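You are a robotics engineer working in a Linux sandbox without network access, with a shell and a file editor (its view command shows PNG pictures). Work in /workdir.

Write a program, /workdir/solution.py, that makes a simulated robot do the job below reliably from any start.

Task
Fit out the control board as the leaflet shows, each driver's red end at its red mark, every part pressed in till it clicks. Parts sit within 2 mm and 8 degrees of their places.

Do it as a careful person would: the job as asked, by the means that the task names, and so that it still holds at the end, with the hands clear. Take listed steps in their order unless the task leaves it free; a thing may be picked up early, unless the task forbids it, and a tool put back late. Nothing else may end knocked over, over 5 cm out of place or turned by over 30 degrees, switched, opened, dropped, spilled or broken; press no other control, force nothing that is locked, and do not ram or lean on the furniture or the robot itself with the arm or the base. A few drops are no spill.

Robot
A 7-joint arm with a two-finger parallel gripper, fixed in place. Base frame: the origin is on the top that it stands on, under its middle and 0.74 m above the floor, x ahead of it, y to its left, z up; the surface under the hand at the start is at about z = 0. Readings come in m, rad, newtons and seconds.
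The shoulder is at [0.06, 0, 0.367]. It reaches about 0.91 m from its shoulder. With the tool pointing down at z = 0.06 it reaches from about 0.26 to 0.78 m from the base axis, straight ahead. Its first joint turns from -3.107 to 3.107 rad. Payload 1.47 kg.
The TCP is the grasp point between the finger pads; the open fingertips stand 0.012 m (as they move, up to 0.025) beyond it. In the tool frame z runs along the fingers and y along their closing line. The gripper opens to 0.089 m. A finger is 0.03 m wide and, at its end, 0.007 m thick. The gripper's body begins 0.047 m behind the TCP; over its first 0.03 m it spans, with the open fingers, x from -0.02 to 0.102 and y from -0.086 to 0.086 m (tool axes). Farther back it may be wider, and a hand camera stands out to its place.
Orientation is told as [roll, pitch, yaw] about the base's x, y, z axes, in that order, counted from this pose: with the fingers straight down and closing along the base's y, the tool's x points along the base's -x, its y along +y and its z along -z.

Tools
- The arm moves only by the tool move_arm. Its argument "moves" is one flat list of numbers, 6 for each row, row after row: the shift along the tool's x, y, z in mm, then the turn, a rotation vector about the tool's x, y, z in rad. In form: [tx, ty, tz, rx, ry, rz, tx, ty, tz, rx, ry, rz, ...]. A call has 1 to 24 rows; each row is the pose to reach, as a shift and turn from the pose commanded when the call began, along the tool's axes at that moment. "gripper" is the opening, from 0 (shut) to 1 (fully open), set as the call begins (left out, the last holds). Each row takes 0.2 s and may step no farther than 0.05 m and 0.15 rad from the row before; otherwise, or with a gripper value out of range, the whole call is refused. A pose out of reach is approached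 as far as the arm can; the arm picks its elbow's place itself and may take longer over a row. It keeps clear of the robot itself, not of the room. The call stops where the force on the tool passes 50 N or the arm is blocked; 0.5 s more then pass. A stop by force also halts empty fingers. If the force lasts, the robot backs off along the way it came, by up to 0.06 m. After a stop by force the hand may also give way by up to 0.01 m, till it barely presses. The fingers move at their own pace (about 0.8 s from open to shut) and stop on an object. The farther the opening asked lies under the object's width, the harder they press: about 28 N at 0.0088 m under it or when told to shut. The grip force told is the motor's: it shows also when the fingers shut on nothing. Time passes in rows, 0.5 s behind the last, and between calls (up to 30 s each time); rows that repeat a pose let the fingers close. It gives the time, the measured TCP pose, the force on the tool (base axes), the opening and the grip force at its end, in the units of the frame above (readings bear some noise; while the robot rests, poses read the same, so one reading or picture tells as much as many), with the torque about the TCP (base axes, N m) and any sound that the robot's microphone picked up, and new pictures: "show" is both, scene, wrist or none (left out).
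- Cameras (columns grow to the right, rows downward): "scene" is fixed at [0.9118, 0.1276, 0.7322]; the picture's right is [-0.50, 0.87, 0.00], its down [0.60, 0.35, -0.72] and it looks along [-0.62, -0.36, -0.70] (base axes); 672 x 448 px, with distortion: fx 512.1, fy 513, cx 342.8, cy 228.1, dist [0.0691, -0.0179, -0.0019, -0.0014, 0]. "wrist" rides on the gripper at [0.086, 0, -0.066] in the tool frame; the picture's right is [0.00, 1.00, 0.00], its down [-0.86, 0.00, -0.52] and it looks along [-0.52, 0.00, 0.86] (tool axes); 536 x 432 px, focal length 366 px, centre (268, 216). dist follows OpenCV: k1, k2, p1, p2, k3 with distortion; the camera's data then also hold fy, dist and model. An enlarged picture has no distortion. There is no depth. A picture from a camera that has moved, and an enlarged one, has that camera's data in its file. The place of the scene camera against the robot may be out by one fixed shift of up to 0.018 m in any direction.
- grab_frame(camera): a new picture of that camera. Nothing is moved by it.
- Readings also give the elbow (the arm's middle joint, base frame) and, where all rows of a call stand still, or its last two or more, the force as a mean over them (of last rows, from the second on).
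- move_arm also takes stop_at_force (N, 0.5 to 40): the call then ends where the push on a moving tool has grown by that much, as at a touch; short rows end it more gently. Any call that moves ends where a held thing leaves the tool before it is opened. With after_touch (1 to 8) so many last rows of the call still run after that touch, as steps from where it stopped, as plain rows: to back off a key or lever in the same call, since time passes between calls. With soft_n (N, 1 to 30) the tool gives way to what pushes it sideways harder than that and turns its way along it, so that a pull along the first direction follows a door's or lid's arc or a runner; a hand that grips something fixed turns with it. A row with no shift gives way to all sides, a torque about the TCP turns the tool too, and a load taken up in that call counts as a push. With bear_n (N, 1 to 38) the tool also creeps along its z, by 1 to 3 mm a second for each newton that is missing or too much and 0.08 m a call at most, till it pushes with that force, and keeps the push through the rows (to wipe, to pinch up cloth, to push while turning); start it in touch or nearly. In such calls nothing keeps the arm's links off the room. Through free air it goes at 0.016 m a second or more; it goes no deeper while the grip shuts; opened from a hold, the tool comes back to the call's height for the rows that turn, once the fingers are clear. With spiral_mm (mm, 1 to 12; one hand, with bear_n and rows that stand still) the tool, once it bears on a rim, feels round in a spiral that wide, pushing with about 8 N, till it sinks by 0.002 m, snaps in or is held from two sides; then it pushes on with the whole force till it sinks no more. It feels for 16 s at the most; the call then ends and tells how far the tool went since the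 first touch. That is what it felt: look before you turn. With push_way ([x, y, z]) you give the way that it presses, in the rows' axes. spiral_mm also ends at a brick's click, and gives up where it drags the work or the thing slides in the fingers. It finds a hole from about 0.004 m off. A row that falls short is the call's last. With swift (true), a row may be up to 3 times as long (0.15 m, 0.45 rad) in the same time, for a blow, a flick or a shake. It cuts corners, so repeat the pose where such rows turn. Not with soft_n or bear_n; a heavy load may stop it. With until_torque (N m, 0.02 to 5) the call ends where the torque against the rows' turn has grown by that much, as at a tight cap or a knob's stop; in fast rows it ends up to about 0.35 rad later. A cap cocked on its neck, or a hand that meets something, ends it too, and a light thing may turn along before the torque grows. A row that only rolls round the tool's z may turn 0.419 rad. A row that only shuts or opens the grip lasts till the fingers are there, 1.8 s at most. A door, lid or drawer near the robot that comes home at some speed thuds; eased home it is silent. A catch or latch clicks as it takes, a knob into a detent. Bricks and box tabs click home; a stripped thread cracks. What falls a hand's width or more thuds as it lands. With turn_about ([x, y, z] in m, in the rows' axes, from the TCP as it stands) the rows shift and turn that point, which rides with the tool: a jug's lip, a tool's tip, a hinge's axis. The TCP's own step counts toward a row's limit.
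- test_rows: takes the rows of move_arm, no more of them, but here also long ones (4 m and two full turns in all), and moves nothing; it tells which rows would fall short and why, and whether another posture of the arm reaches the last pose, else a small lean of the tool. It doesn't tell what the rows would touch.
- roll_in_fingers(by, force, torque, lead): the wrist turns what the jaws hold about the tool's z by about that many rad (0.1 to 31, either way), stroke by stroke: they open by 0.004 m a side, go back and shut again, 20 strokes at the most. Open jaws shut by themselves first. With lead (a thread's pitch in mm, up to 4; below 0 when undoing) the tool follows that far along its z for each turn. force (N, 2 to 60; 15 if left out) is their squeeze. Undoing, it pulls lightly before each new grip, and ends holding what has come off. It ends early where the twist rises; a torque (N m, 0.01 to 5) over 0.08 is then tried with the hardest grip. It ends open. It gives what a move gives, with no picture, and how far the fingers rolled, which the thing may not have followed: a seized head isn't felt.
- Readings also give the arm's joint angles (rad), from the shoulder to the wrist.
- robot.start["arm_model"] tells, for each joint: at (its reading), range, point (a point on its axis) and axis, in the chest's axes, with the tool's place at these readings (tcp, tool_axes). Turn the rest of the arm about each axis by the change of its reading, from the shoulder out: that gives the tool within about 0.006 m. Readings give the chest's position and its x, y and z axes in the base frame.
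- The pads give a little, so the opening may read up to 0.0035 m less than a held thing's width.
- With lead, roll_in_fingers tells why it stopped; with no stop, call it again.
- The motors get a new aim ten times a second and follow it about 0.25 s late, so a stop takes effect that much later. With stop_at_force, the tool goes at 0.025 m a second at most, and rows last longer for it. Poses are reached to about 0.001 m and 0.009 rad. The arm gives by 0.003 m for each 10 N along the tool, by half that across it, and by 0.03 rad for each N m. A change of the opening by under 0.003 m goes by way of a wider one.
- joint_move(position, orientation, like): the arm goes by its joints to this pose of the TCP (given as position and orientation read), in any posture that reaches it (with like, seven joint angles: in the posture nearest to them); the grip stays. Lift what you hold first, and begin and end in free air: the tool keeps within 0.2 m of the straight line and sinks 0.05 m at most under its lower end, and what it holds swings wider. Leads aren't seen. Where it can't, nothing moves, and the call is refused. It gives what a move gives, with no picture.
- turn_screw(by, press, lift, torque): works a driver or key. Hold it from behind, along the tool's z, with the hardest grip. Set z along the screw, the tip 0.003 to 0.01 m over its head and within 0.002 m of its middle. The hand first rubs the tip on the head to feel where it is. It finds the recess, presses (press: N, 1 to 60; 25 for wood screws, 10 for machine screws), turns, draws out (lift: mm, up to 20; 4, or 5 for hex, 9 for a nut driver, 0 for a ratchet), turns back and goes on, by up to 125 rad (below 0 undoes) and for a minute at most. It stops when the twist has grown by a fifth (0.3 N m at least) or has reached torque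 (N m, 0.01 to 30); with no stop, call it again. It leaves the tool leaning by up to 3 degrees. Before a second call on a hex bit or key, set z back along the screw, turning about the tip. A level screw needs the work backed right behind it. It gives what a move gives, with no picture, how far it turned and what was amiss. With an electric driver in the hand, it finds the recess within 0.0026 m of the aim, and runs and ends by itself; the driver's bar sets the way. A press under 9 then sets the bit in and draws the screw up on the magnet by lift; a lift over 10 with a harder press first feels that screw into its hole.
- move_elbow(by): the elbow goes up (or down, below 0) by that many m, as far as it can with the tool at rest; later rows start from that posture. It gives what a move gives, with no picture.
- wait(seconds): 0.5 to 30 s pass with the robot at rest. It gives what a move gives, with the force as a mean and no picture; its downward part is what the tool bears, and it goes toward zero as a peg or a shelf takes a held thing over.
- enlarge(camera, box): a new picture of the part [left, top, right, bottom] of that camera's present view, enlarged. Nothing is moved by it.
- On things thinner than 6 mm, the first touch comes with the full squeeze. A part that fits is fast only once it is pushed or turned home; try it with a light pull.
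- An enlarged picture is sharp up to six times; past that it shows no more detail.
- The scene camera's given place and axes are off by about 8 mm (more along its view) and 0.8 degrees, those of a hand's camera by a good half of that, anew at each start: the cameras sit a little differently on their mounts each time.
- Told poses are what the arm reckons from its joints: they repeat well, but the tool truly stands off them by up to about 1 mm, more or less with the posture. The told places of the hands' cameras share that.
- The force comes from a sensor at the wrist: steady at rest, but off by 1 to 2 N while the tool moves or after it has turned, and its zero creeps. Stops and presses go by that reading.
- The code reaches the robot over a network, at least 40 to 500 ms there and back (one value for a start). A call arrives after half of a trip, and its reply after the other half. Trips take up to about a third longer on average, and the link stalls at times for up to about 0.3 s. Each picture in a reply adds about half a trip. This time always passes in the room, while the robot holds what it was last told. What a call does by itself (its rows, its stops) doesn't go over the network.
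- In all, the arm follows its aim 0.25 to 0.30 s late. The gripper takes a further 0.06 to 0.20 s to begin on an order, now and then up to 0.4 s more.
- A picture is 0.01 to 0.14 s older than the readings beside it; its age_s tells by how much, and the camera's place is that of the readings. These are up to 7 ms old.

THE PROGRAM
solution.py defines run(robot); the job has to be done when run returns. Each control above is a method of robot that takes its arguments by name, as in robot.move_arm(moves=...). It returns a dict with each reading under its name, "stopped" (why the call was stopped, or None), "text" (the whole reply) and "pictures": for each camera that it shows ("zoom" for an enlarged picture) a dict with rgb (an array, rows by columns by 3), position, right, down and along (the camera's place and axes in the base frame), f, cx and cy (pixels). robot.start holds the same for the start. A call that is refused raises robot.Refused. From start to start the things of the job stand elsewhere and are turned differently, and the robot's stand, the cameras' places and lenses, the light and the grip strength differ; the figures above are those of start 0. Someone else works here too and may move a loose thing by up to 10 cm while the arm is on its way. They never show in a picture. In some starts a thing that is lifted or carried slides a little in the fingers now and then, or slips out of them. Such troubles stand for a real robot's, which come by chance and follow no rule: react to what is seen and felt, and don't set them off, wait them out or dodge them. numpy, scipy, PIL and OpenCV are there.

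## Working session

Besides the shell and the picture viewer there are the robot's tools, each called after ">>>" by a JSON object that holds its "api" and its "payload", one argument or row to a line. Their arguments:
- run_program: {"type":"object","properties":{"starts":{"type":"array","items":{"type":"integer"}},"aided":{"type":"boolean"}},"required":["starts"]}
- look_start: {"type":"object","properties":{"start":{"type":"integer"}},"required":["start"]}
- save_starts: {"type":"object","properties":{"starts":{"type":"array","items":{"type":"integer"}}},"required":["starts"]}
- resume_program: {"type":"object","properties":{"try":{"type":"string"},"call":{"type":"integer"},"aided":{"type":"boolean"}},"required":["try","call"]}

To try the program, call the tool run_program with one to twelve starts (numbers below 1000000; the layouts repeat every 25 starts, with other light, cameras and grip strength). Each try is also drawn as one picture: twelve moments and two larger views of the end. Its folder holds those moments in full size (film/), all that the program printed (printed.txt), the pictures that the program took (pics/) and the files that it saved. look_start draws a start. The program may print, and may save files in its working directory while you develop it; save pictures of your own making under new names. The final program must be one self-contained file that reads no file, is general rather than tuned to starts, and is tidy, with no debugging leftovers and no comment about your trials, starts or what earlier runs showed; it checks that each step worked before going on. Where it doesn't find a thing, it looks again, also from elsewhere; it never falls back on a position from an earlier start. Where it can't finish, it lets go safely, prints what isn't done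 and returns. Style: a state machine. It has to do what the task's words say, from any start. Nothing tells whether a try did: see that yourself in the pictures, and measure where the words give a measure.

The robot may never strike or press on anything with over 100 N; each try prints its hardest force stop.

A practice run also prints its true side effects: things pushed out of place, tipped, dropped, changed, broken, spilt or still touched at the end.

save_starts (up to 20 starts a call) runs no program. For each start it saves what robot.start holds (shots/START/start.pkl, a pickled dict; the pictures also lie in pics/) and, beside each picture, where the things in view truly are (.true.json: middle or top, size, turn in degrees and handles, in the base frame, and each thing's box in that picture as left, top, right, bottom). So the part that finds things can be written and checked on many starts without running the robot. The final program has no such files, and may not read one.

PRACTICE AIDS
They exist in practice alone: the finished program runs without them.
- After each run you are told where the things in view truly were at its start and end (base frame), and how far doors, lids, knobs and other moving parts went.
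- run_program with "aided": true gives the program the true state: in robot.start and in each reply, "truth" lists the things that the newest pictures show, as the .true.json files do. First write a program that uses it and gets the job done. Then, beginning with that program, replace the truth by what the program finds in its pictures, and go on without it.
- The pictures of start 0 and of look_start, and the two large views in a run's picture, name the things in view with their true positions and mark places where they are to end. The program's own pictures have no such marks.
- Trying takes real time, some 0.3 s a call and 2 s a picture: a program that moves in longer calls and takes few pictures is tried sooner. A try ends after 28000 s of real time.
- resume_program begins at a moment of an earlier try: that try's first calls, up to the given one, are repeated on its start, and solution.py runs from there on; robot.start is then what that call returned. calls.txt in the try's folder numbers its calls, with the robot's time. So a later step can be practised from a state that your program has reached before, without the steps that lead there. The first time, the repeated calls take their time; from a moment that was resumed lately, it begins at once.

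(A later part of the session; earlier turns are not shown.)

```bash
cd /workdir; cat src/40_arm.py; cat src/70_plan.py
```

```text
# ----------------------------------------------------------------------------
# The arm.
# ----------------------------------------------------------------------------

FINGERS_DOWN = np.diag([-1.0, 1.0, -1.0])
CAMERA_TILT = 0.544
CAMERA = pose(np.column_stack([EY, (-math.cos(CAMERA_TILT), 0, -math.sin(CAMERA_TILT)),
                               (-math.sin(CAMERA_TILT), 0, math.cos(CAMERA_TILT))]), (86.2, 0, -65.1))
WIDEST = 88.9
GIVE = 0.3   # mm that the arm yields for each N along the tool


class Kinematics:
    """Joint angles to poses and back, for many at once."""

    LEVER = 200.0   # mm that count as much as one rad
    # Balls that cover the elbow, the forearm with its bow, and the wrist. Each lies at a joint, shifted
    # along the axes of the last three joints, and has a radius.
    BALLS = np.array([(4, 0, 0, 0, 75), (7, 0, 0, 0, 48), (7, 0, 0, -50, 48), (7, 0, 0, -101, 52), (6, 0, 15, 0, 52)]
                     + [(6, -back, 0, 0, 52) for back in (220, 275, 330)]
                     + [(6, -back, -side, 0, 45) for back, side in ((0, 50), (50, 60), (100, 55), (160, 25))])

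    def __init__(self, start):
        model = start["arm_model"]
        chest = pose(np.array(start["chest axes"]).T, 1000 * np.array(start["chest position"]))
        self.rest, self.limits = np.array(model["at"]), np.array(model["range"]).T + [[0.15], [-0.15]]
        self.limits[0, 3], self.limits[1, 3] = 0.62, self.limits[1, 3] + 0.05
        self.axes = unit(np.array(model["axis"]) @ chest[:3, :3].T)
        self.points = apply(chest, 1000 * np.array(model["point"]))
        self.tool = chest @ pose(np.array(model["tool_axes"]).T, 1000 * np.array(model["tcp"]))
        self.tool[:3, :3] = turn(rotvec(self.tool[:3, :3]))

    def forward(self, joints):
        """The tool's poses, and the joints' points and axes."""
        R, t, points, axes = np.eye(3), np.zeros((len(joints), 3)), [], []
        for axis, point, angle in zip(self.axes, self.points, (joints - self.rest).T):
            K = np.cross(np.eye(3), axis)
            points.append(R @ point + t)
            R = R @ (np.eye(3) + np.sin(angle)[:, None, None] * K + (1 - np.cos(angle))[:, None, None] * (K @ K))
            t = points[-1] - R @ point
            axes.append(R @ axis)
        poses = np.tile(np.eye(4), (len(joints), 1, 1))
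        poses[:, :3, :3], poses[:, :3, 3] = R, t
        return poses @ self.tool, np.stack(points, 1), np.stack(axes, 1)

    def balls(self, joints):
        """The middles of the balls in each posture, and their radii."""
        _, points, axes = self.forward(joints)
        return points[:, self.BALLS[:, 0] - 1] + self.BALLS[:, 1:4] @ axes[:, 4:], self.BALLS[:, 4]

    def inverse(self, goals, near=None):
        """Joint angles for the goals, with the elbow up or else near a given posture, and how
        awkward each is (infinite if it is out of reach)."""
        joints = np.zeros((len(goals), 7))
        if near is None:
            wrist = goals[:, :3, 3] - 240 * goals[:, :3, 2] - self.points[0]
            joints[:] = (0, 0.4, 0, 1.8, 0, 0.9, 0)
            joints[:, 0] = np.arctan2(wrist[:, 1], wrist[:, 0])
            miss = rotvec(goals[:, :3, :3].transpose(0, 2, 1) @ self.forward(joints)[0][:, :3, :3])
            joints[:, 6] = wrap(-miss[:, 2])
            liked, liking = np.zeros(7), np.array([0, 0, 60, 0, 8, 0, 0])
        else:
            joints[:] = liked = near
            liking = np.full(7, 10)
        for step in range(28):
            poses, points, axes = self.forward(joints)
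            miss = np.c_[goals[:, :3, 3] - poses[:, :3, 3],
                         self.LEVER * rotvec(goals[:, :3, :3] @ poses[:, :3, :3].transpose(0, 2, 1))]
            jacobian = np.concatenate([np.cross(axes, poses[:, None, :3, 3] - points), self.LEVER * axes], 2)
            beyond = joints - np.clip(joints, *self.limits)
            if near is None and step < 14:
                joints[:, 6], beyond[:, 6] = wrap(joints[:, 6]), 0
            barrier, damping = 3000.0 * (beyond != 0), 4000.0 * 0.7 ** step + 20
            normal = jacobian @ jacobian.transpose(0, 2, 1) + np.eye(7) * (liking + barrier + damping)[:, None]
            pull = (jacobian @ miss[..., None])[..., 0] - liking * (joints - liked) - barrier * beyond
            change = np.linalg.solve(normal, pull[..., None])[..., 0]
            joints += change / np.maximum(np.abs(change).max(1, keepdims=True) / 0.5, 1)
        ease = np.linalg.svd(jacobian, compute_uv=False)[:, -1]
        awkward = np.abs(joints[:, 2]) + 0.2 * np.abs(joints[:, 4]) + 15 / np.maximum(ease, 1)
        reached = (np.linalg.norm(miss, axis=1) < 1.5) & (np.abs(beyond).max(1) < 0.05) & (ease > 10)
        return joints, np.where(reached, awkward, np.inf)


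class Trouble(Exception):
    """A step did not work."""


class Arm:
    """The robot's controls, in this program's units."""

    def __init__(self, robot):
        self.robot, self.kinematics = robot, Kinematics(robot.start)
        self.clicks = 0        # how many have been heard
        self.note(robot.start)
        self.aim = self.tool   # the commanded pose
        self.asked = WIDEST    # the commanded opening

    def note(self, reply):
        R = Rotation.from_euler("xyz", reply["orientation"]).as_matrix() @ FINGERS_DOWN
        self.tool = pose(R, 1000 * np.array(reply["position"]))
        self.joints, self.opening = np.array(reply["joint angles"]), 1000 * reply["gripper_width"]
        self.force, self.stopped, self.text = np.array(reply["ft_force"]), reply["stopped"], reply["text"]
        self.laden = self.opening > 2 and reply["gripper_force"] > 1.5   # the fingers press on something
        self.clicks += bool(re.search(r"heard:.*(snap|click)", self.text))

    def rows(self, poses):
        local = [inverse(self.aim) @ T for T in poses]
        return [float(x) for T in local for x in np.r_[T[:3, 3], rotvec(T[:3, :3])]]

    def slide(self, *goals, step=20.0, **options):
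        """Go through the goals in straight lines, step mm to a row. Tells whether it got there."""
        path = [self.aim]
        for goal in goals:
            start, twist = path[-1], difference(goal, path[-1])
            count = math.ceil(max(np.linalg.norm(twist[:3]) / step, np.linalg.norm(twist[3:]) / 0.08, 1e-3))
            path += [nudged(start, twist * (k + 1) / count) for k in range(count)]
        for first in range(1, len(path), 24):
            piece = path[first:first + 24]
            self.note(self.robot.move_arm(moves=self.rows(piece), **options))
            if self.stopped:
                self.aim = self.reached_on(path[first - 1:first + 24])
                return False
            self.aim = piece[-1]
        if np.linalg.norm(self.aim[:3, 3] - self.tool[:3, 3]) > 3 + 1.5 * GIVE * np.linalg.norm(self.force):
            self.aim = self.tool
            return False
        return True

    def reached_on(self, path):
        """The place on a path that the tool has come to."""
        fine = [nudged(a, difference(b, a) * share) for a, b in zip(path, path[1:]) for share in np.linspace(0, 1, 11)]
        nearest = min(fine, key=lambda T: np.linalg.norm(T[:3, 3] - self.tool[:3, 3]))
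        return nearest if np.linalg.norm(nearest[:3, 3] - self.tool[:3, 3]) < 2.5 else self.tool

    def swing(self, goal, joints):
        """Go by the joints. Tells whether the robot took the order."""
        angles = Rotation.from_matrix(goal[:3, :3] @ FINGERS_DOWN).as_euler("xyz")
        try:
            self.note(self.robot.joint_move(position=(goal[:3, 3] / 1000).tolist(), orientation=angles.tolist(),
                                            like=joints.tolist()))
        except self.robot.Refused:
            return False
        self.aim = self.tool if self.stopped else goal
        if self.stopped or np.linalg.norm(goal[:3, 3] - self.tool[:3, 3]) > 6:
            raise Trouble(f"the arm did not get through ({self.stopped})")
        return True

    def grip(self, opening):
        if abs(opening - self.asked) > 0.5:
            self.asked = min(opening, WIDEST)
            self.note(self.robot.move_arm(moves=[0.0] * 18, gripper=self.asked / WIDEST))
            for _ in range(3):
                before = self.opening
                if abs(before - self.asked) < 1.0:
                    break
                self.rest()
                if abs(self.opening - before) < 0.5:
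                    break

    def rest(self):
        self.note(self.robot.wait(seconds=0.5))

# ----------------------------------------------------------------------------
# Planning: how to hold a part, and where to set it down for a new hold.
# ----------------------------------------------------------------------------

SPARE = 7.0               # the fingers open this much wider than a part
LIFT, STANDOFF = 15.0, 35.0   # a part is raised by the first, then taken away by the second
REGRASP = 2.0             # the cost of setting a part down on the way


class Grasps:
    """Many ways to hold a kind of part: the tool's poses in the part's frame, the openings, the costs.
    Grasps with the same orientation share a stance."""

    DEPTHS, SIDEWAYS = (0.35, 0.5, 0.62, 0.72, 0.8, 0.87, 1.05), (0, -5, 5, -9, 9, -13, 13)

    def __init__(self, kind):
        body, angles, rows = kind.solid.with_berth(0), np.arange(-24, 24) * 7.5 * DEG, []
        shares = np.linspace(-0.96, 0.96, 25)
        for (index, axis, cost), sign, k in itertools.product(kind.handles, (1, -1), range(len(angles))):
            half, closing, side = body.half[index], sign * np.eye(3)[axis], np.eye(3)[1 - axis]
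            along = math.sin(angles[k]) * side - math.cos(angles[k]) * EZ
            R, width = np.column_stack([np.cross(closing, along), closing, along]), 2 * half[axis]
            x, _, z = (((shares[:, None, None] * side + shares[:, None] * EZ) * half).reshape(-1, 3) @ R).T
            for share, sideways in itertools.product(self.DEPTHS, self.SIDEWAYS):
                depth = (2 * share - 1) * (np.abs(along) @ half)
                pinched = x[(np.abs(x - sideways) < 15) & (z < depth) & (z > depth - 36)]
                area = 4 * half[1 - axis] * half[2] * len(pinched) / len(x)
                if area > 18:
                    T = pose(R, body.middle[index] + R @ (sideways, 0, depth - fingertip(width)))
                    rows.append((T, width, cost + 40 / area + 0.04 * abs(pinched.mean() - sideways),
                                 4 * k + 2 * axis + (sign > 0)))
        self.poses, self.width, self.cost, self.stance = map(np.array, zip(*rows))
        fits = self.room(np.eye(4), body, np.ones(len(rows), bool), wider=2.4) > 1.0
        self.poses, self.width, self.cost, self.stance = (x[fits] for x in (self.poses, self.width, self.cost, self.stance))
        self.slack = np.zeros(len(self.poses))   # how far each may cut into the berths

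    def plus(self, grasp, width):
        """These grasps and, as the last, the one in which a part is being held."""
        more = copy.copy(self)
        more.poses = np.concatenate([self.poses, grasp[None]])
        more.width, more.cost = np.append(self.width, width), np.append(self.cost, 0)
        more.stance, more.slack = np.append(self.stance, self.stance.max() + 1), np.append(self.slack, 0.6)
        return more

    def room(self, T, obstacles, among, wider=0.0, sweep=0.0):
        """The room round the hand in each grasp of a part at T."""
        room, obstacles = np.full(len(self.poses), -1.0), obstacles.near(T[:3, 3], 270)
        for width in np.unique(self.width[among]):
            chosen = among & (self.width == width)
            room[chosen] = hand(width + wider, sweep).solid.clearance(T @ self.poses[chosen], obstacles)
        return room

    def crowding(self, T, obstacles, among):
        """What each grasp of a part at T costs for its slant and for want of room."""
        slant = np.arccos(np.clip(-self.poses[:, :3, 2] @ T[2, :3], -1, 1))
        room = self.room(T, obstacles, among & (slant < 76 * DEG), sweep=SPARE) + self.slack
        return np.where(room > 0, 0.8 * (1 - room / 3) ** 2 + 0.5 * slant ** 2, np.inf)


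@functools.lru_cache(maxsize=None)
def grasps_of(kind):
    return Grasps(kind)


class Place:
    """A pose that a part may have, and what each grasp costs there. A goal ends the plan.
    A part that is let go in a tipped pose falls back into its rest."""

    def __init__(self, T, costs, toll=0.0, goal=False, checked=True):
        self.T, self.costs, self.toll, self.goal, self.checked, self.rest = T, costs, toll, goal, checked, None


class Approach:
    """The way of the tool to a part: from far, by near, to the grasp."""

    def __init__(self, part_pose, grasp, up, away, joints):
        self.part_pose, self.grasp, self.up, self.away, self.joints = part_pose, grasp, up, away, joints

    def path(self, part_pose=None):
        tool = (self.part_pose if part_pose is None else part_pose) @ self.grasp
        return shifted(tool, LIFT * self.up + STANDOFF * self.away), shifted(tool, LIFT * self.up), tool


class Carry:
    """One carry of a part: the width at which it is held, the approaches for taking and for leaving it
    (None if it is just to be laid down), and whether it ends in the socket."""

    def __init__(self, width, taking, leaving, final):
        self.width, self.taking, self.leaving, self.final = width, taking, leaving, final


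class Planner:
    def __init__(self, world):
        self.world, self.failures = world, []   # poses of the tool in which something went wrong

    def plan(self, part, socket, regrasp=REGRASP, width=None):
        """The next carry of a part toward its socket, or with no socket to a free spot; None if there is none.
        A part that is in the hand comes with the width at which it is held."""
        world, kind = self.world, part.kind
        grasps, obstacles = grasps_of(kind), world.obstacles(part)
        if width:
            grasps = grasps.plus(inverse(part.grip), width)
            start = Place(None, np.r_[np.full(len(grasps.cost) - 1, np.inf), 0])
        else:
            start = Place(part.T, self.rate(grasps, part.T, obstacles))
        places = [self.seat(grasps, T, obstacles) for T in world.seats(socket)] if socket else []
        direct = min(((start.costs + grasps.cost + p.costs).min() for p in places), default=np.inf)
        for widen in (0, 1, 2)[int(direct > start.costs.min() + regrasp + 2):1 + 2 * np.isfinite(start.costs).any()]:
            if widen == 1:
                places += self.stations(part, grasps, obstacles, regrasp, goal=not socket)
            if widen == 2:
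                places += self.tipped(part.kind, grasps, places, obstacles)
            while chain := self.cheapest(grasps, start, places):
                approaches = self.checked(kind, grasps, chain, obstacles)
                if approaches:
                    return Carry(grasps.width[chain[0][1]], *approaches[:2], bool(socket) and len(chain) == 2)
        return None
< truncated lines 281-305 >
...place.costs[alike & (grasps.stance == grasps.stance[g])] = np.inf
                return None
        return approaches

    @staticmethod
    def cheapest(grasps, start, places):
        """The cheapest chain of up to four carries from the start to a goal, as (place, grasp) for each
        taking and leaving; None if there is none."""
        if not places:
            return None
        tolls, goals = np.array([p.toll for p in places]), np.array([p.goal for p in places])
        leaving, taking = np.float32([p.costs for p in places]), np.float32([(p.rest or p).costs for p in places])
        levels = [np.where(goals, tolls, np.inf)]   # the cost from each place on, with so many carries left
        for _ in range(3):
            holding = grasps.cost + (leaving + levels[-1][:, None]).min(0)
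            levels.append(tolls + np.where(goals, 0, (taking + holding).min(1)))
        chain, here = [], start
        while not here.goal:
            total = leaving + levels.pop()[:, None] + here.costs + grasps.cost
            k, g = np.unravel_index(total.argmin(), total.shape)
            if not np.isfinite(total[k, g]):
                return None
            chain += [(here, g), (places[k], g)]
            here = places[k].rest or places[k]
        return chain

    def rate(self, grasps, T, obstacles, among=True):
        """What each grasp of a part at T costs; the more, the oftener one like it has failed there."""
        failed = sum(np.einsum("nij,ij->n", grasps.poses[:, :3, :3], T[:3, :3].T @ tool[:3, :3]) > 1 + 2 * math.cos(20 * DEG)
                     for tool in self.failures if np.linalg.norm(tool[:3, 3] - T[:3, 3]) < 60)
        return self.with_reach(grasps, [T], grasps.crowding(T, obstacles, among) + 1.2 * failed ** 2, obstacles)[0]

    def with_reach(self, grasps, poses, costs, obstacles):
        """The costs of the grasps at each of the poses, with the awkwardness of the arm added."""
        order = np.argsort(costs)[:np.isfinite(costs).sum()]
        stances, first = np.unique(grasps.stance[order], return_index=True)
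        awkward = np.full((len(poses), grasps.stance.max() + 1), np.inf)
        if len(stances):
            tools = np.concatenate([T @ grasps.poses[order[first]] for T in poses])
            awkward[:, stances] = self.world.postures(tools, obstacles)[1].reshape(len(poses), -1)
        return costs + awkward[:, grasps.stance]

    def seat(self, grasps, T, obstacles):
        """The socket as a goal. Upright grasps are liked, and those that leave the camera a view of it."""
        lean = np.arccos(np.clip(-grasps.poses[:, 2, 2], -1, 1))
        rays = unit((T @ grasps.poses @ CAMERA)[:, :3, 3] - T[:3, 3])
        sightlines = T[:3, 3] + 4 * EZ + np.array([18, 28, 38])[:, None, None] * rays
        hidden = obstacles.near(T[:3, 3], 60).distances(sightlines).min((0, 2)) < 0
        costs = self.rate(grasps, T, obstacles, lean < 50 * DEG) + 2 * (lean / (20 * DEG)) ** 2 + 0.5 * hidden
        return Place(T, costs, goal=True)

    def stations(self, part, grasps, obstacles, toll, goal):
        """Where the part could be set down: on free spots of the table, or flat over a rack's corner."""
        spots, places = self.free_spots(part), []
        groups = [([flat_pose(*spot[:2], yaw) @ rest for spot in spots for yaw in np.arange(8) * math.pi / 4],
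                   TABLE, 0.1 / steady) for rest, steady in part.kind.rests if steady > 7 * DEG]
        if self.world.racks and not goal:
            corners = [rack.T @ flat_pose(x * RACK.shape.high[0], y * RACK.shape.high[1], math.atan2(y, x), RACK_TOP)
                       for rack in self.world.racks for x in (-1, 1) for y in (-1, 1)]
            support = Solid.joined([TABLE, RACK.solid.at(self.world.racks[0].T)])
            groups += [([T @ perch for T in corners], support, 0.2) for perch in part.kind.perches]
        for poses, support, risk in groups:
            rough = self.with_reach(grasps, poses, grasps.crowding(poses[0], support, True) + 0.1, obstacles)
            places += [Place(T, costs, toll + risk, goal, False) for T, costs in zip(poses, rough)]
        others = self.world.obstacles(part, *self.world.racks)
        return [p for p in places if np.isfinite(p.costs).any() and others.distances(p.T[:3, 3] + 30 * EZ).min() > 25]

    def tipped(self, kind, grasps, stations, obstacles):
        """More stations: those on the table, with the part tipped no farther than it falls back from."""
        places = []
        for (rest, steady), axis in itertools.product(kind.rests, (EX, -EX, EY, -EY)):
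            level = [p for p in stations if p.toll and np.allclose(p.T[2], rest[2])]
            if level and steady > 15 * DEG and abs(rest[2, :3] @ axis) < 0.3:
                tip = pose(turn(axis * min(0.62 * steady, 20 * DEG)))
                poses = [shifted(p.T @ tip, -EZ * kind.lowest(p.T @ tip)) for p in level]
                rough = self.with_reach(grasps, poses, grasps.crowding(poses[0], TABLE, True) + 0.1, obstacles)
                for station, T, costs in zip(level, poses, rough):
                    places.append(Place(T, costs, station.toll + 0.3, station.goal, False))
                    places[-1].rest = station
        return places

    def openness(self, spots, part):
        """How well spots on the table suit a part: by the room round them, by easy reach and by being far from the edges."""
        world = self.world
        room = Solid.joined([t.kind.solid.at(t.T) for t in world.things(part)]).distances(spots + 10 * EZ).min(-1)
        radius = np.linalg.norm((spots - world.arm.kinematics.points[0])[..., :2], axis=-1)
        return np.minimum(room, 110) - 0.4 * np.maximum(np.abs(radius - 460) - 60, 0) - 0.6 * world.outside(spots, 140)

    def free_spots(self, part):
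        """Two open spots on the table, well apart."""
        board, ((x0, y0), (x1, y1)) = self.world.board, WORK_AREA
        spots = apply(board.T, [(x, y, 0) for x in range(x0, x1, 15) for y in range(y0, y1, 15)])
        merit = self.openness(spots, part) - 0.03 * np.linalg.norm(spots - board.middle, axis=1)
        first = spots[merit.argmax()]
        return first, spots[np.where(np.linalg.norm(spots - first, axis=1) > 170, merit, -np.inf).argmax()]

    def approach(self, load, T, grasp, width, obstacles, up=EZ):
        """A free way to and from a grasp, for the hand and its load: straight from above, or else along the fingers."""
        world, tool, empty = self.world, T @ grasp, hand(width, SPARE).solid
        laden = Solid.joined([empty, load.at(inverse(grasp))])
        (joints,), (awkward,) = world.postures(tool[None], obstacles)
        rising = np.array([shifted(tool, share * LIFT * up) for share in (0.25, 0.5, 0.75)])
        if not np.isfinite(awkward) or empty.clearance(rising, obstacles).min() <= 0:
            return None
        for away in (EZ, -tool[:3, 2], unit(-tool[:3, 2] * [1, 1, 0.3])):
            leaving = np.array([shifted(tool, LIFT * up + share * STANDOFF * away) for share in np.linspace(0, 1, 6)])
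            postures, awkward = world.arm.kinematics.inverse(leaving, near=joints)
            room = laden.clearance(leaving, obstacles, 8.0)
            if np.isfinite(awkward).all() and room.min() > 0 and room[-1] > 6 and world.arm_clearance(postures, obstacles).min() > 3:
                return Approach(T, grasp, up, away, postures[-1])
        return None

    def grounded(self, part):
        """A part's pose, raised to the table or the board if it was seen to be below that."""
        floor = PCB_TOP if over(self.world.board, part.middle, -8) and part.middle[2] > PCB_TOP else 0
        return shifted(part.T, EZ * max(floor - part.kind.lowest(part.T), 0))

    def pinches(self, kind, T, choices, obstacles):
        """Rough pinches of a part at T, for choices of (yaw, lean, pitch, sideways, depth): the tool's poses, the
        widths, the costs and the room. Small bites cost more, and so do tapering ones and those in which the pads
        do not bear on faces, or not opposite each other."""
        middle, R = apply(T, kind.shape.middle), Rotation.from_euler("ZXY", choices[:, :3]).as_matrix() @ FINGERS_DOWN
        x, y, z = np.moveaxis(np.float32((apply(T, kind.skin) - middle) @ R), 2, 0)
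        askew = 1 - np.abs(R[:, :, 1] @ T[:3, :3]).max(1)
        sideways, tips = np.float32(choices[:, 3]), np.float32(choices[:, 4] + z.min(1))
        inside = np.minimum(15 - np.abs(x - sideways[:, None]), tips[:, None] - z)
        ends, core = (np.array([np.where(inside > rim, y, 99).min(1), np.where(inside > rim, y, -99).max(1)])
                      for rim in (-0.7, 1.0))
        bearing = np.float32((inside > -0.7) & (np.abs(y - ends[..., None]) < 1.0))
        skew = np.hypot(*(np.subtract(*(bearing * c).sum(2) / np.maximum(bearing.sum(2), 1)) for c in (x, z)))
        widths, taper = np.maximum(ends[1] - ends[0], 1).round(), np.abs(ends - core).sum(0)
        costs = (10 / np.sqrt(1 + (inside > 0).sum(1)) + 0.6 * taper + 4 * skew / widths + 5 * askew
                 + 9 * (widths < 4) + 0.5 * choices[:, 2] ** 2 + 4 * choices[:, 1] ** 2)
        places = np.c_[sideways, ends.mean(0), tips - [fingertip(width) for width in widths]]
        poses, room = np.array([pose(a, middle + a @ b) for a, b in zip(R, places)]), np.full(len(R), -99.0)
        for width in np.unique(widths[costs < 6]):
            chosen = (widths == width) & (costs < 6)
            room[chosen] = hand(width, SPARE).solid.clearance(poses[chosen], obstacles)
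        for tool in self.failures:
            costs += 1.2 * (np.linalg.norm((poses - tool)[:, :3] * [40, 40, 40, 1], axis=(1, 2)) < 20)
        return poses, widths, costs + np.maximum(1.5 - room, 0) * np.where(room > 0, 0.5, 1.5), room

    def pluck(self, part):
        """A carry that only gets a part out of a tight place, pinched at whatever stands out; None if there is none.
        The pinch is found by trying many at random, and then ever closer round the best."""
        world, random, found = self.world, np.random.default_rng(len(self.failures)), []
        T, obstacles = self.grounded(part), world.obstacles(part)
        nearby = obstacles.near(part.middle, 270)
        choices = random.uniform((0, -0.3, -0.8, -22, 2), (2 * math.pi, 0.3, 1.1, 22, 20), (16000, 5))
        for spread in (1.0, 0.7, 0.5, 0.35, 0.25, 0.15, 0):
            batches = (self.pinches(part.kind, T, batch, nearby) for batch in np.array_split(choices, 32))
            poses, widths, costs, room = (np.concatenate(x) for x in zip(*batches))
            good = np.argsort(costs)[:800]
            costs = costs[good] + 0.3 * world.postures(poses[good], obstacles)[1]
            found.append((poses[good], widths[good], costs, room[good]))
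            best = choices[good[np.argsort(costs)[:150]]].repeat(16, 0)
            choices = best + spread * random.normal(size=best.shape) * (0.15, 0.06, 0.12, 2.5, 2.0)
        poses, widths, costs, room = (np.concatenate(x) for x in zip(*found))
        costs[room < -0.3], load = np.inf, part.kind.solid.with_berth(-2)
        for _ in range(40):
            k = costs.argmin()
            if costs[k] > 7:
                break
            for up in (EZ, -poses[k, :3, 2]):
                if taking := self.approach(load, T, inverse(T) @ poses[k], widths[k], obstacles, up):
                    return Carry(widths[k], taking, None, False)
            costs[np.linalg.norm((poses - poses[k])[:, :3, :3], axis=(1, 2)) < 0.25] = np.inf
        return None

    def strokes(self, part):
        """Pushes that take a part toward open ground, the best first: (direction, length, gain)."""
        others, body = self.world.obstacles(part), part.kind.solid.with_berth(0)
        lengths, found = np.arange(0, 131, 10.0), []
        for angle in np.arange(24) * 15 * DEG:
            way = turn(EZ * angle) @ EX
            room = body.clearance(np.array([shifted(part.T, 2 * EZ + s * way) for s in lengths]), others)
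            free = np.minimum.accumulate(room) > min(room[0], 1.0) - 0.4
            merit = self.openness(part.middle * [1, 1, 0] + lengths[:, None] * way, part)
            gain = np.where(free & (lengths > 15), merit - merit[0] - 0.05 * lengths, -np.inf)
            if np.isfinite(gain).any():
                found.append((way, lengths[gain.argmax()], gain.max()))
        return sorted(found, key=lambda stroke: -stroke[2])

    def rake(self, part):
        """A push of the shut fingers against a part that cannot be grasped where it lies: the tool's poses
        above the start, at the start and at the end, and the posture for the first. None if there is none."""
        world, shut = self.world, hand(0)
        others, every = (world.obstacles(*without).near(part.middle, 400) for without in ([part], []))
        corners = shut.shape.corners.reshape(-1, 3)
        foot = part.middle * [1, 1, 0] + EZ * (max(part.kind.lowest(part.T), 0) + 1.2)
        starts, costs = [], []   # for a push along x
        for roll, pitch, side in itertools.product((0, -15, 15, -25, 25, -33, 33, -42, 42), (0, -12, 12, -25, 25), (-1, 1)):
            R = turn(EX * pitch * DEG) @ turn(EY * roll * DEG) @ turn(EZ * side * math.pi / 2) @ FINGERS_DOWN
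            points = corners @ R.T
            low = points[points[:, 2] < points[:, 2].min() + 3]
            edge = np.array([low[:, 0].max(), (low[:, 1].min() + low[:, 1].max()) / 2, low[:, 2].min()])
            for aside, back in itertools.product((0, -5, 5, -10, 10), (9, 12, 15, 18, 22, 28, 36)):
                starts.append(pose(R, np.array([-back, aside, 0]) - edge))
                costs.append(abs(roll) / 40 + abs(pitch) / 12 + abs(aside) / (4 if pitch else 8) + back / 30)
        for way, length, _ in self.strokes(part):
            poses, cost = flat_pose(*foot[:2], heading(way), foot[2]) @ np.array(starts), np.array(costs)
            for tool in self.failures:
                cost[np.linalg.norm(poses[:, :3, 3] - tool[:3, 3], axis=1) < 8] = np.inf
            stroke = (length + 8) * way
            for shift in [z * EZ for z in (0, 10, 25, 50)] + [share * stroke for share in np.linspace(0.1, 1, 10)]:
                poses, cost = poses[np.isfinite(cost)], cost[np.isfinite(cost)]
                obstacles = others if shift @ way > 0 else every
                cost[shut.solid.clearance(pose(position=shift) @ poses, obstacles) < 0.3] = np.inf
            best = np.argsort(cost)[:np.isfinite(cost).sum()]
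            best = best[np.unique(poses[best, :3, :3].round(3), axis=0, return_index=True)[1]]
            if len(best):
                paths = np.stack([pose(position=shift) @ poses[best] for shift in (50 * EZ, 0 * EZ, stroke)], 1)
                joints, awkward = world.postures(paths.reshape(-1, 4, 4), others)
                total = cost[best] + awkward.reshape(-1, 3).max(1)
                if np.isfinite(total).any():
                    return paths[total.argmin()], joints[3 * total.argmin()]
        return None
```

```bash
cd /workdir; cat src/10_geometry.py src/20_models.py
```

```text
import copy
import functools
import itertools
import math
import re

import cv2
import numpy as np
from scipy.optimize import least_squares
from scipy.sparse.csgraph import dijkstra
from scipy.spatial import ConvexHull
from scipy.spatial.transform import Rotation

# ----------------------------------------------------------------------------
# Geometry. Lengths are in mm, angles in rad, poses are 4 x 4 matrices.
# ----------------------------------------------------------------------------

EX, EY, EZ = np.eye(3)
DEG = math.pi / 180


def pose(rotation=None, position=(0, 0, 0)):
    T = np.eye(4)
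    if rotation is not None:
        T[:3, :3] = rotation
    T[:3, 3] = position
    return T


def inverse(T):
    return pose(T[:3, :3].T, -T[:3, :3].T @ T[:3, 3])


def apply(T, points):
    return np.asarray(points, float) @ T[:3, :3].T + T[:3, 3]


def turn(vector):
    return cv2.Rodrigues(np.asarray(vector, float))[0]


def rotvec(R):
    return Rotation.from_matrix(R).as_rotvec()


def unit(v):
    return v / np.maximum(np.linalg.norm(v, axis=-1, keepdims=True), 1e-12)


def wrap(angle):
    return (angle + math.pi) % (2 * math.pi) - math.pi


def shifted(T, shift):
    return pose(T[:3, :3], T[:3, 3] + shift)


def nudged(T, twist):
    """T shifted by twist[:3] and turned about its own origin by twist[3:]."""
    return pose(turn(twist[3:]) @ T[:3, :3], T[:3, 3] + twist[:3])


def difference(A, B):
    """The twist that takes B to A."""
    return np.r_[A[:3, 3] - B[:3, 3], rotvec(A[:3, :3] @ B[:3, :3].T)]


def flat_pose(x, y, yaw, z=0.0):
    return pose(turn(EZ * yaw), (x, y, z))


def aligning(a, b):
    """The least turn that takes the direction a to b."""
    axis = np.cross(a, b)
    if np.linalg.norm(axis) < 1e-6:
        axis = 1e-6 * np.cross(a, np.eye(3)[np.abs(a).argmin()])
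    return turn(unit(axis) * math.acos(np.clip(a @ b, -1, 1)))


def heading(v):
    return math.atan2(v[1], v[0])


def box(material, x, y, z, bevel=0.0):
    """A box by its extents; a single number stands for a size about zero."""
    spans = [(-s / 2, s / 2) if np.isscalar(s) else s for s in (x, y, z)]
    return material, [s[0] for s in spans], [s[1] for s in spans], bevel


def span(middle, size):
    return middle - size / 2, middle + size / 2


CORNERS = np.array(list(itertools.product((0, 1), repeat=3)))


class Shape:
    """A rigid thing made of coloured boxes, with points sampled on their edges."""

    def __init__(self, boxes, spacing=1.0):
        self.boxes, self.spacing = boxes, spacing
        self.material = np.array([MATERIALS.index(b[0]) for b in boxes])
        self.lo = np.array([b[1] for b in boxes], float)
        self.hi = np.array([b[2] for b in boxes], float)
        self.bevel = np.array([b[3] for b in boxes], float)
        self.corners = self.lo[:, None] + CORNERS * (self.hi - self.lo)[:, None]
        self.low, self.high = self.lo.min(0), self.hi.max(0)
        self.middle = (self.low + self.high) / 2
        self.radius = np.linalg.norm(self.high - self.low) / 2
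        rows = []
        for k, axis, s, t in itertools.product(range(len(boxes)), range(3), (0, 1), (0, 1)):
            length = self.hi[k, axis] - self.lo[k, axis]
            usable = length - 2 * self.bevel[k] - 0.5
            if usable < 0.1:
                continue
            count = max(1, round(usable / spacing))
            for share in 0.5 + ((np.arange(count) + 0.5) / count - 0.5) * usable / length:
                rows.append((k, axis, s, t, share))
        self.edge_rows = rows = np.array(rows)
        self.edge_box, axis = rows[:, 0].astype(int), rows[:, 1].astype(int)
        self.along = np.eye(3)[axis]
        first, second = np.eye(3)[(axis + 1) % 3], np.eye(3)[(axis + 2) % 3]
        self.side1, self.side2 = first * (2 * rows[:, 2:3] - 1), second * (2 * rows[:, 3:4] - 1)
        self.share = first * rows[:, 2:3] + second * rows[:, 3:4] + self.along * rows[:, 4:5]
        self.edge = self.lo[self.edge_box] + self.share * (self.hi - self.lo)[self.edge_box]

    def cast(self, origin, rays, shrink=0.0):
        """For each ray: where it first meets a box (in ray lengths), the box, the face's axis."""
        inv = (1 / np.where(np.abs(rays) < 1e-9, 1e-9, rays)).astype(np.float32)
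        inset = np.minimum(shrink, 0.45 * (self.hi - self.lo))
        lo, hi = (self.lo + inset - origin).astype(np.float32), (self.hi - inset - origin).astype(np.float32)
        enter, leave = [], None
        for axis in range(3):
            a, b = inv[:, axis, None] * lo[:, axis], inv[:, axis, None] * hi[:, axis]
            enter.append(np.minimum(a, b))
            leave = np.maximum(a, b) if leave is None else np.minimum(leave, np.maximum(a, b))
        depth = np.maximum(np.maximum(enter[0], enter[1]), enter[2])
        depth[(depth > leave) | (leave < 0)] = np.inf
        hit, index = depth.argmin(1), np.arange(len(rays))
        return depth[index, hit], hit, np.argmax([e[index, hit] for e in enter], axis=0)


class Solid:
    """Oriented boxes for keeping things apart. Each box wants a berth of its own."""

    def __init__(self, middle, axes, half, berth):
        self.middle, self.axes, self.half, self.berth = middle, axes, half, berth

    @classmethod
    def of(cls, boxes, berth=0.0):
        lo, hi = (np.array([b[k] for b in boxes], float) for k in (1, 2))
        return cls((lo + hi) / 2, np.tile(np.eye(3), (len(lo), 1, 1)), (hi - lo) / 2, berth + np.zeros(len(lo)))

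    @classmethod
    def joined(cls, solids):
        return cls(*(np.concatenate(x) for x in zip(*((s.middle, s.axes, s.half, s.berth) for s in solids))))

    def at(self, T):
        return Solid(apply(T, self.middle), T[:3, :3] @ self.axes, self.half, self.berth)

    def with_berth(self, berth):
        return Solid(self.middle, self.axes, self.half, np.full(len(self.half), float(berth)))

    def skin(self, spacing):
        """Points all over the boxes' faces."""
        points = []
        for middle, axes, half in zip(self.middle, self.axes, self.half):
            grid = np.array(list(itertools.product(*(np.linspace(-1, 1, math.ceil(2 * h / spacing) + 1) for h in half))))
            points.append(middle + (grid[np.abs(grid).max(1) == 1] * half) @ axes.T)
        return np.concatenate(points)

    def near(self, point, reach):
        chosen = self.distances(point) < reach
        return Solid(self.middle[chosen], self.axes[chosen], self.half[chosen], self.berth[chosen])

    def distances(self, points):
        """From each point to each box, less the box's berth."""
        local = points @ self.axes.transpose(1, 0, 2).reshape(3, 3 * len(self.half))
        local = local.reshape(*points.shape[:-1], len(self.half), 3) - np.einsum("ni,nij->nj", self.middle, self.axes)
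        return np.linalg.norm(np.maximum(np.abs(local) - self.half, 0), axis=-1) - self.berth

    def clearance(self, poses, other, enough=3.0):
        """For each of the poses: the room that is left between this solid, put there, and the other."""
        if len(poses) > 300:
            return np.concatenate([self.clearance(poses[k:k + 300], other, enough) for k in range(0, len(poses), 300)])
        middle = self.middle @ poses[:, :3, :3].transpose(0, 2, 1) + poses[:, None, :3, 3]
        reach = np.linalg.norm(self.half, axis=1) + self.berth + enough
        k, a, b = np.nonzero(other.distances(middle) < reach[:, None])
        gaps = box_gaps(middle[k, a], poses[k, :3, :3] @ self.axes[a], self.half[a],
                        other.middle[b], other.axes[b], other.half[b]) - self.berth[a] - other.berth[b]
        room = np.full(len(poses), enough)
        np.minimum.at(room, k, gaps)
        return room


def box_gaps(middle_a, axes_a, half_a, middle_b, axes_b, half_b):
    """The widest gap along any separating axis, for pairs of boxes; below 0 where they overlap."""
    R = axes_a.transpose(0, 2, 1) @ axes_b
    t, size = np.einsum("nij,ni->nj", axes_a, middle_b - middle_a), np.abs(R)
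    faces_a = np.abs(t) - half_a - np.einsum("njk,nk->nj", size, half_b)
    faces_b = np.abs(np.einsum("nj,njk->nk", t, R)) - half_b - np.einsum("nj,njk->nk", half_a, size)
    i, j = [1, 2, 0], [2, 0, 1]
    edges = (np.abs(t[:, j, None] * R[:, i] - t[:, i, None] * R[:, j])
             - half_a[:, i, None] * size[:, j] - half_a[:, j, None] * size[:, i]
             - half_b[:, None, i] * size[:, :, j] - half_b[:, None, j] * size[:, :, i])
    edges = np.where(size < 0.999, edges / np.sqrt(np.maximum(1 - R ** 2, 1e-6)), -np.inf)
    return np.maximum(np.maximum(faces_a, faces_b).max(1), edges.max((1, 2)))

# ----------------------------------------------------------------------------
# The things: their looks and measures.
# ----------------------------------------------------------------------------

# Hue and its tolerance (degrees), range of saturation, range of brightness,
# all after the picture has been balanced on the table top.
LOOKS = {
    "none": (0, 400, 9, 9, 9, 9),
    "blue": (220, 19, 0.36, 9, 0.02, 9),
    "gold": (38, 18, 0.52, 9, 0.08, 9),
    "red": (2, 14, 0.45, 9, 0.10, 9),
    "yellow": (47, 11, 0.47, 9, 0.10, 9),
    "green": (116, 29, 0.34, 9, 0.10, 9),
    "orange": (24, 12, 0.50, 9, 0.12, 9),
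    "purple": (288, 40, 0.18, 9, 0.06, 9),
    "teal": (193, 13, 0.40, 9, 0.06, 9),
    "pcb": (125, 45, 0.24, 9, -9, 0.50),
    "white": (0, 400, -9, 0.25, 0.58, 9),
    "black": (0, 400, -9, 0.32, -9, 0.30),
    "metal": (0, 400, -9, 0.45, -9, 9),
    "grey": (0, 400, -9, 0.24, 0.12, 9),
    "paper": (0, 400, -9, 0.35, 0.30, 9),
    "hole": (0, 400, -9, 9, -9, 0.10),
}
MATERIALS = list(LOOKS)
LOOK_TABLE = np.array(list(LOOKS.values()), np.float32)
COLOURED = LOOK_TABLE[:, 1] <= 40
GREENEST = np.array([0.07 if m in ("white", "grey", "paper") else 9 for m in LOOKS], np.float32)   # the table has 0.14
TABLE_COLOUR = np.array([0.47, 0.50, 0.41], np.float32)
FILM = 0.02   # the thickness given to prints and labels


class Kind:
    """A sort of thing: what it looks like, and the room that it takes."""

    def __init__(self, name, boxes, solid=None, berth=0.8, spacing=1.0):
        self.name, self.shape = name, Shape(boxes, spacing)
        self.solid = Solid.of(solid or [b for b in boxes if min(np.subtract(b[2], b[1])) > 2 * FILM], berth)
        self.colours = tuple(m for m in dict.fromkeys(self.shape.material) if COLOURED[m])


class PartKind(Kind):
    """A part for the board. Its frame lies in the face that meets the socket, z up.

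    handles: (number of a box of the solid, axis along which the fingers close, cost of using it).
    """

    def __init__(self, name, boxes, solid, handles, symmetric=False, outline=None):
        super().__init__(name, boxes, solid, spacing=0.7)
        self.outline = Shape(outline or boxes, 1.2)   # its looks without the details that repeat
        self.handles, self.symmetric = handles, symmetric
        self.perches = []   # poses in which it may lie over the corner of a rack, x pointing out
        self.points, self.skin = self.shape.corners.reshape(-1, 3), self.solid.skin(1.5)
        self.foot = -self.shape.low[2]   # how far it reaches into its socket
        body = pose(position=self.solid.middle[0])   # the twins are the half turns that leave its body as it is
        self.twins = [body @ pose(turn(axis * math.pi)) @ inverse(body) for axis in (0 * EX, EX, EY, EZ)]
        volumes = np.prod(self.shape.hi - self.shape.lo, axis=1)
        self.centroid = np.average((self.shape.lo + self.shape.hi) / 2, axis=0, weights=volumes)
        self.rests = []   # (pose on a level top, angle by which it may be tipped), upright first
        for down in sorted(np.unique(ConvexHull(self.points).equations[:, :3].round(3), axis=0), key=lambda n: n[2]):
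            R = aligning(unit(down), -EZ)
            points, centroid = self.points @ R.T, R @ self.centroid
            floor = points[:, 2].min()
            outline = cv2.convexHull(points[points[:, 2] < floor + 0.1, :2].astype(np.float32))
            margin = cv2.pointPolygonTest(outline, tuple(centroid[:2]), True)
            if margin > 0.3 and all(R[2] @ other[2, :3] < 0.997 for other, _ in self.rests):
                self.rests.append((pose(R, (*-centroid[:2], -floor)), math.atan2(margin, centroid[2] - floor)))

    def lowest(self, T):
        return apply(T, self.points)[:, 2].min()


def driver(name, sink, pcb):
    block = box(sink, 11.0, (-8.6, 5.35), (4.1, 17.0))
    base = [box(pcb, 15.25, (-10.2, 6.6), (2.45, 4.1), 0.15), box("red", 15.25, (6.6, 10.2), (2.45, 4.1), 0.15)]
    base += [box("black", span(x, 2.5), 20.4, (0, 2.45), 0.15) for x in (-6.35, 6.35)]
    fins = [box(sink, 11.0, (-8.6, 5.35), (4.1, 6.25))]
    fins += [box(sink, 11.0, span(-1.63 + (k - 2.5) * 2.6, 1.06), (6.25, 17.0), 0.1) for k in range(6)]
    pins = [box("gold", span(x, 0.72), span((k - 3.5) * 2.54, 0.72), (-6.1, 0)) for x in (-6.35, 6.35) for k in range(8)]
    solid = [block, box(pcb, 15.2, 20.3, (0, 4.1)), box("gold", 13.4, 18.5, (-6.1, 0))]
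    handles = [(0, 0, 0.0), (0, 1, 0.1), (1, 0, 0.5), (1, 1, 0.5)]
    return PartKind(name, fins + base + pins, solid, handles, outline=[block] + base)


def fuse(name, colour):
    boxes = [box(colour, 19.0, 4.05, (0, 10.3), 0.48), box(colour, 19.08, 5.29, (10.3, 12.3), 0.48),
             box("metal", span(-4.64, 5.24), 0.7, (-6.5, 0)), box("metal", span(4.64, 5.24), 0.7, (-6.5, 0))]
    solid = [box(colour, 19.0, 4.6, (0, 12.3)), box("metal", 14.5, 0.7, (-6.5, 0))]
    kind = PartKind(name, boxes, solid, [(0, 0, 0.0), (0, 1, 0.0)], symmetric=True)
    for flat, _ in sorted(kind.rests, key=lambda rest: rest[1])[-2:]:
        flat = flat_pose(0, 0, -heading(flat[:3, 2])) @ flat
        kind.perches.append(shifted(flat, -EX * apply(flat, (0, 0, 11.8))[0]))
    return kind


def plug(name, poles):
    half = 1.5 + 2.54 * poles
    boxes = [box("green", 2 * half, (-8.0, 7.06), (0, 12.1), 0.55),
             box("green", (1.04 - half, half - 3.8), 5.92, (-7.9, 0), 0.3),
             box("green", (half - 1.68, half - 0.19), (0.9, 3.1), (-7.9, 0), 0.3)]
    solid = list(boxes)
    for x in (np.arange(poles) - (poles - 1) / 2) * 5.08:
        boxes.append(box("black", span(x, 3.3), span(1.24, 4.5), (12.1, 12.1 + FILM)))
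        boxes.append(box("metal", span(x, 3.35), (-8.0 - FILM, -8.0), span(7.05, 3.48)))
    return PartKind(name, boxes, solid, [(0, 0, 0.0), (0, 1, 0.0)])


def relay():
    solid = [box("orange", 29.05, 13.1, (0, 17.3), 1.0), box("metal", span(-10.0, 0.8), 6.5, (-6.1, 0)),
             box("metal", span(7.0, 6.5), 0.8, (-6.1, 0))]
    mark = box("black", span(9.58, 4.74), 8.9, (17.3, 17.3 + FILM))
    return PartKind("relay", solid + [mark], solid, [(0, 1, 0.0), (0, 0, 0.2)])


def stick():
    boxes = [box("purple", 17.85, 8.8, (0, 33.8), 1.86), box("metal", 12.0, 4.5, (-10.0, 0))]
    return PartKind("stick", boxes, boxes, [(0, 1, 0.0), (0, 0, 0.2)], symmetric=True)


AXIS_DRIVER, EXTRUDER_DRIVER = driver("axis driver", "blue", "white"), driver("extruder driver", "gold", "black")
RED_FUSE, YELLOW_FUSE = fuse("red fuse", "red"), fuse("yellow fuse", "yellow")
NARROW_PLUG, WIDE_PLUG = plug("narrow plug", 2), plug("wide plug", 4)
RELAY, STICK = relay(), stick()
PART_KINDS = (AXIS_DRIVER, EXTRUDER_DRIVER, RED_FUSE, YELLOW_FUSE, NARROW_PLUG, WIDE_PLUG, RELAY, STICK)

# The board's frame lies on the table under its middle: x from socket X to E1, y toward the red marks.
PCB_TOP = 11.15


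class Socket:
    """A place on the board: the part that it takes, and the pose that the part has in it."""

    def __init__(self, name, kind, x, y, size, material, holes):
        self.name, self.kind, top = name, kind, PCB_TOP + size[2]
        self.seat = pose(position=(x, y, top))
        self.boxes = [box(material, span(x, size[0]), span(y, size[1]), (PCB_TOP, top))]
        self.boxes += [box("hole", span(x + dx, wide), span(y + dy, deep), (top, top + FILM))
                       for dx, dy, wide, deep in holes]


def driver_socket(name, kind, x):
    return Socket(name, kind, x, 27, (18.07, 23.25, 8.36), "black", [(dx, 0, 2.35, 19.8) for dx in (-6.35, 6.35)])


def fuse_socket(name, kind, x):
    return Socket(name, kind, x, -6, (22.07, 9.09, 9.86), "black", [(0, 0, 16.0, 2.27)])


def plug_socket(name, kind, x):
    half = kind.shape.high[0]
    return Socket(name, kind, x, -36, (2 * half + 4.27, 11.1, 10.93), "green",
                  [(-1.41, 0, 2 * half - 3.29, 7.38), (half - 0.91, 2.0, 2.9, 3.85)])


# In the order of the leaflet's steps.
SOCKETS = (
    driver_socket("X", AXIS_DRIVER, -58), driver_socket("Y", AXIS_DRIVER, -29), driver_socket("Z", AXIS_DRIVER, 0),
    driver_socket("E0", EXTRUDER_DRIVER, 29), driver_socket("E1", EXTRUDER_DRIVER, 58),
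    fuse_socket("20 A", YELLOW_FUSE, -24), fuse_socket("10 A", RED_FUSE, -58),
    plug_socket("HOT END", NARROW_PLUG, -16), plug_socket("FAN", NARROW_PLUG, 17),
    plug_socket("24 V IN", WIDE_PLUG, -55),
    Socket("RELAY", RELAY, 55, -35, (31.05, 15.07, 7.92), "black", [(-10, 0, 2.3, 8.4), (7, 0, 8.4, 2.3)]),
    Socket("USB", STICK, 58, -10, (16.06, 8.9, 12.9), "metal", [(0, 0, 13.5, 6.0)]),
)


def board():
    def label(colour, x, y):
        return box(colour, span(x, 18.1), y, (PCB_TOP, PCB_TOP + FILM))

    rim = (0.3, PCB_TOP + 1.65)
    boxes = [box("pcb", 162, 106, (0.3, PCB_TOP)), box("black", span(16, 14), span(-6, 14), (0.3, PCB_TOP + 1.35))]
    boxes += [b for socket in SOCKETS for b in socket.boxes]
    for k, x in enumerate(range(-58, 59, 29)):
        boxes += [label("blue" if k < 3 else "yellow", x, (7.37, 14.48)),
                  box("red", span(x, 18.0), (38.68, 44.56), (PCB_TOP, PCB_TOP + 2.7))]
    boxes += [label("red", -58, (-18.57, -11.46)), label("yellow", -24, (-18.57, -11.46))]
    for side in (-1, 1):
        boxes += [box("teal", 171.9, span(side * 55.48, 4.95), rim, 0.5), box("teal", span(side * 83.47, 4.95), 106, rim, 0.5),
                  box("teal", span(side * 97, 22), 23.85, (0.3, 4.65), 0.5)]
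    solid = [b for b in boxes if min(np.subtract(b[2], b[1])) > 2 * FILM]
    solid += [box("metal", span(x, 7), span(48.5, 7), (0, PCB_TOP + 11)) for x in (-43.5, -14.5, 14.5, 43.5)]
    solid += [box("metal", span(x, 11), 11, (0, 8)) for x in (-99, 99)]
    solid += [box("metal", span(x, 6), span(y, 6), (0, PCB_TOP + 2.5)) for x in (-75, 75) for y in (-47, 47)]
    solid += [box("metal", span(32, 10), span(-5.9, 5), (0, PCB_TOP + 4))]
    return Kind("board", boxes, solid, spacing=1.5)


BOARD = board()
TABLE = Solid.of([box("none", 4000, 4000, (-100, 0))], 0.3)
RACK_TOP = 15.0
RACK = Kind("rack", [box("grey", 160, 38, (0, RACK_TOP))], spacing=2.0)

# The leaflet's frame lies in the middle of its foot, z up its face, which leans back.
LEAFLET_LEAN = pose(turn(-EX * 26.8 * DEG))
LEAFLET = Kind("leaflet", [box("paper", 420, (0, 1), (0, 297))], [box("paper", 420, (0, 170), (0, 297))],
               berth=5.0, spacing=6.0)

# What tells a thing from above: a material, its height, the likeness granted to what cannot be seen,
# and rectangles (weight, x, y) that add up.
FOOTPRINTS = {
    BOARD: ("teal", PCB_TOP, 0.0, [(-0.3, 200, 144), (1.3, 174, 118), (-1.15, 158, 102), (0.6, (86, 108), 24),
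                                   (0.6, (-108, -86), 24)]),
    RACK: ("grey", RACK_TOP, 0.5, [(-0.6, 180, 58), (1.6, 160, 38)]),
    LEAFLET: ("paper", 0.0, 0.5, [(-0.7, 480, 40), (1.7, 420, (0, 20))]),
}

# In the base frame: the robot's own plate, foot, column and pole.
STAND = Kind("stand", [box("black", 274, (-130, 210), (67, 101)), box("grey", 220, 110, (0, 67)),
                       box("grey", 184, 184, (0, 67)), box("grey", 110, 220, (0, 67)),
                       box("white", span(60, 104), 104, (101, 330)), box("white", (-50, 10), 70, (101, 170)),
                       box("black", span(-80, 60), span(150, 60), (0, 1200))], berth=3.0, spacing=50.0)

# In the board's frame: the part of the bench that belongs to this job. The arm stays inside FENCE.
WORK_AREA = np.array([[-430, -300], [520, 300]])
FENCE = Kind("fence", [box("none", 3000, (390, 500), (0, 1500)), box("none", (610, 700), 3000, (0, 1500)),
                       box("none", (-1500, -545), (180, 400), (0, 285)), box("none", (-1500, -520), 3000, (0, 70))],
             spacing=1e3)


def fingertip(opening):
    """How far the fingertips stand beyond the TCP; they swing on an arc."""
    return 25.2 - 55 + math.sqrt(55 ** 2 - min(opening / 2 - 8.5, 36) ** 2)


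@functools.lru_cache(maxsize=None)
def hand(opening, sweep=0):
    """The gripper with its camera, in the tool's frame, and the room that it takes to open by sweep more."""
    inner, tip = opening / 2, fingertip(opening)
    fingers, berths = [], []
    for side in (-1, 1):
        for x, outer, z, berth in ((30, 6, (-38, 0), 0.0), (17, 15, (-45, -6), 0.0), (26, 24, (-72, -38), 1.0),
                                   (14, 52, (-95, -53), 1.5)):
            fingers.append(box("black", x, sorted((side * inner, side * (inner + outer + sweep / 2))), np.add(z, tip)))
            berths.append(berth)
    body = [box("white", 50, 102, (-80, -46)), box("white", 76, 104, (-200, -80)), box("black", (-57, -30), 35, (-115, -75)),
            box("black", (70, 92), 28, (-84, -52)), box("black", (90, 103), 28, (-84, -59)),
            box("black", (30, 80), 14, (-128, -70))]
    return Kind("hand", fingers, fingers + body, berth=np.r_[berths, [2.5] * len(body)], spacing=100.0)
```

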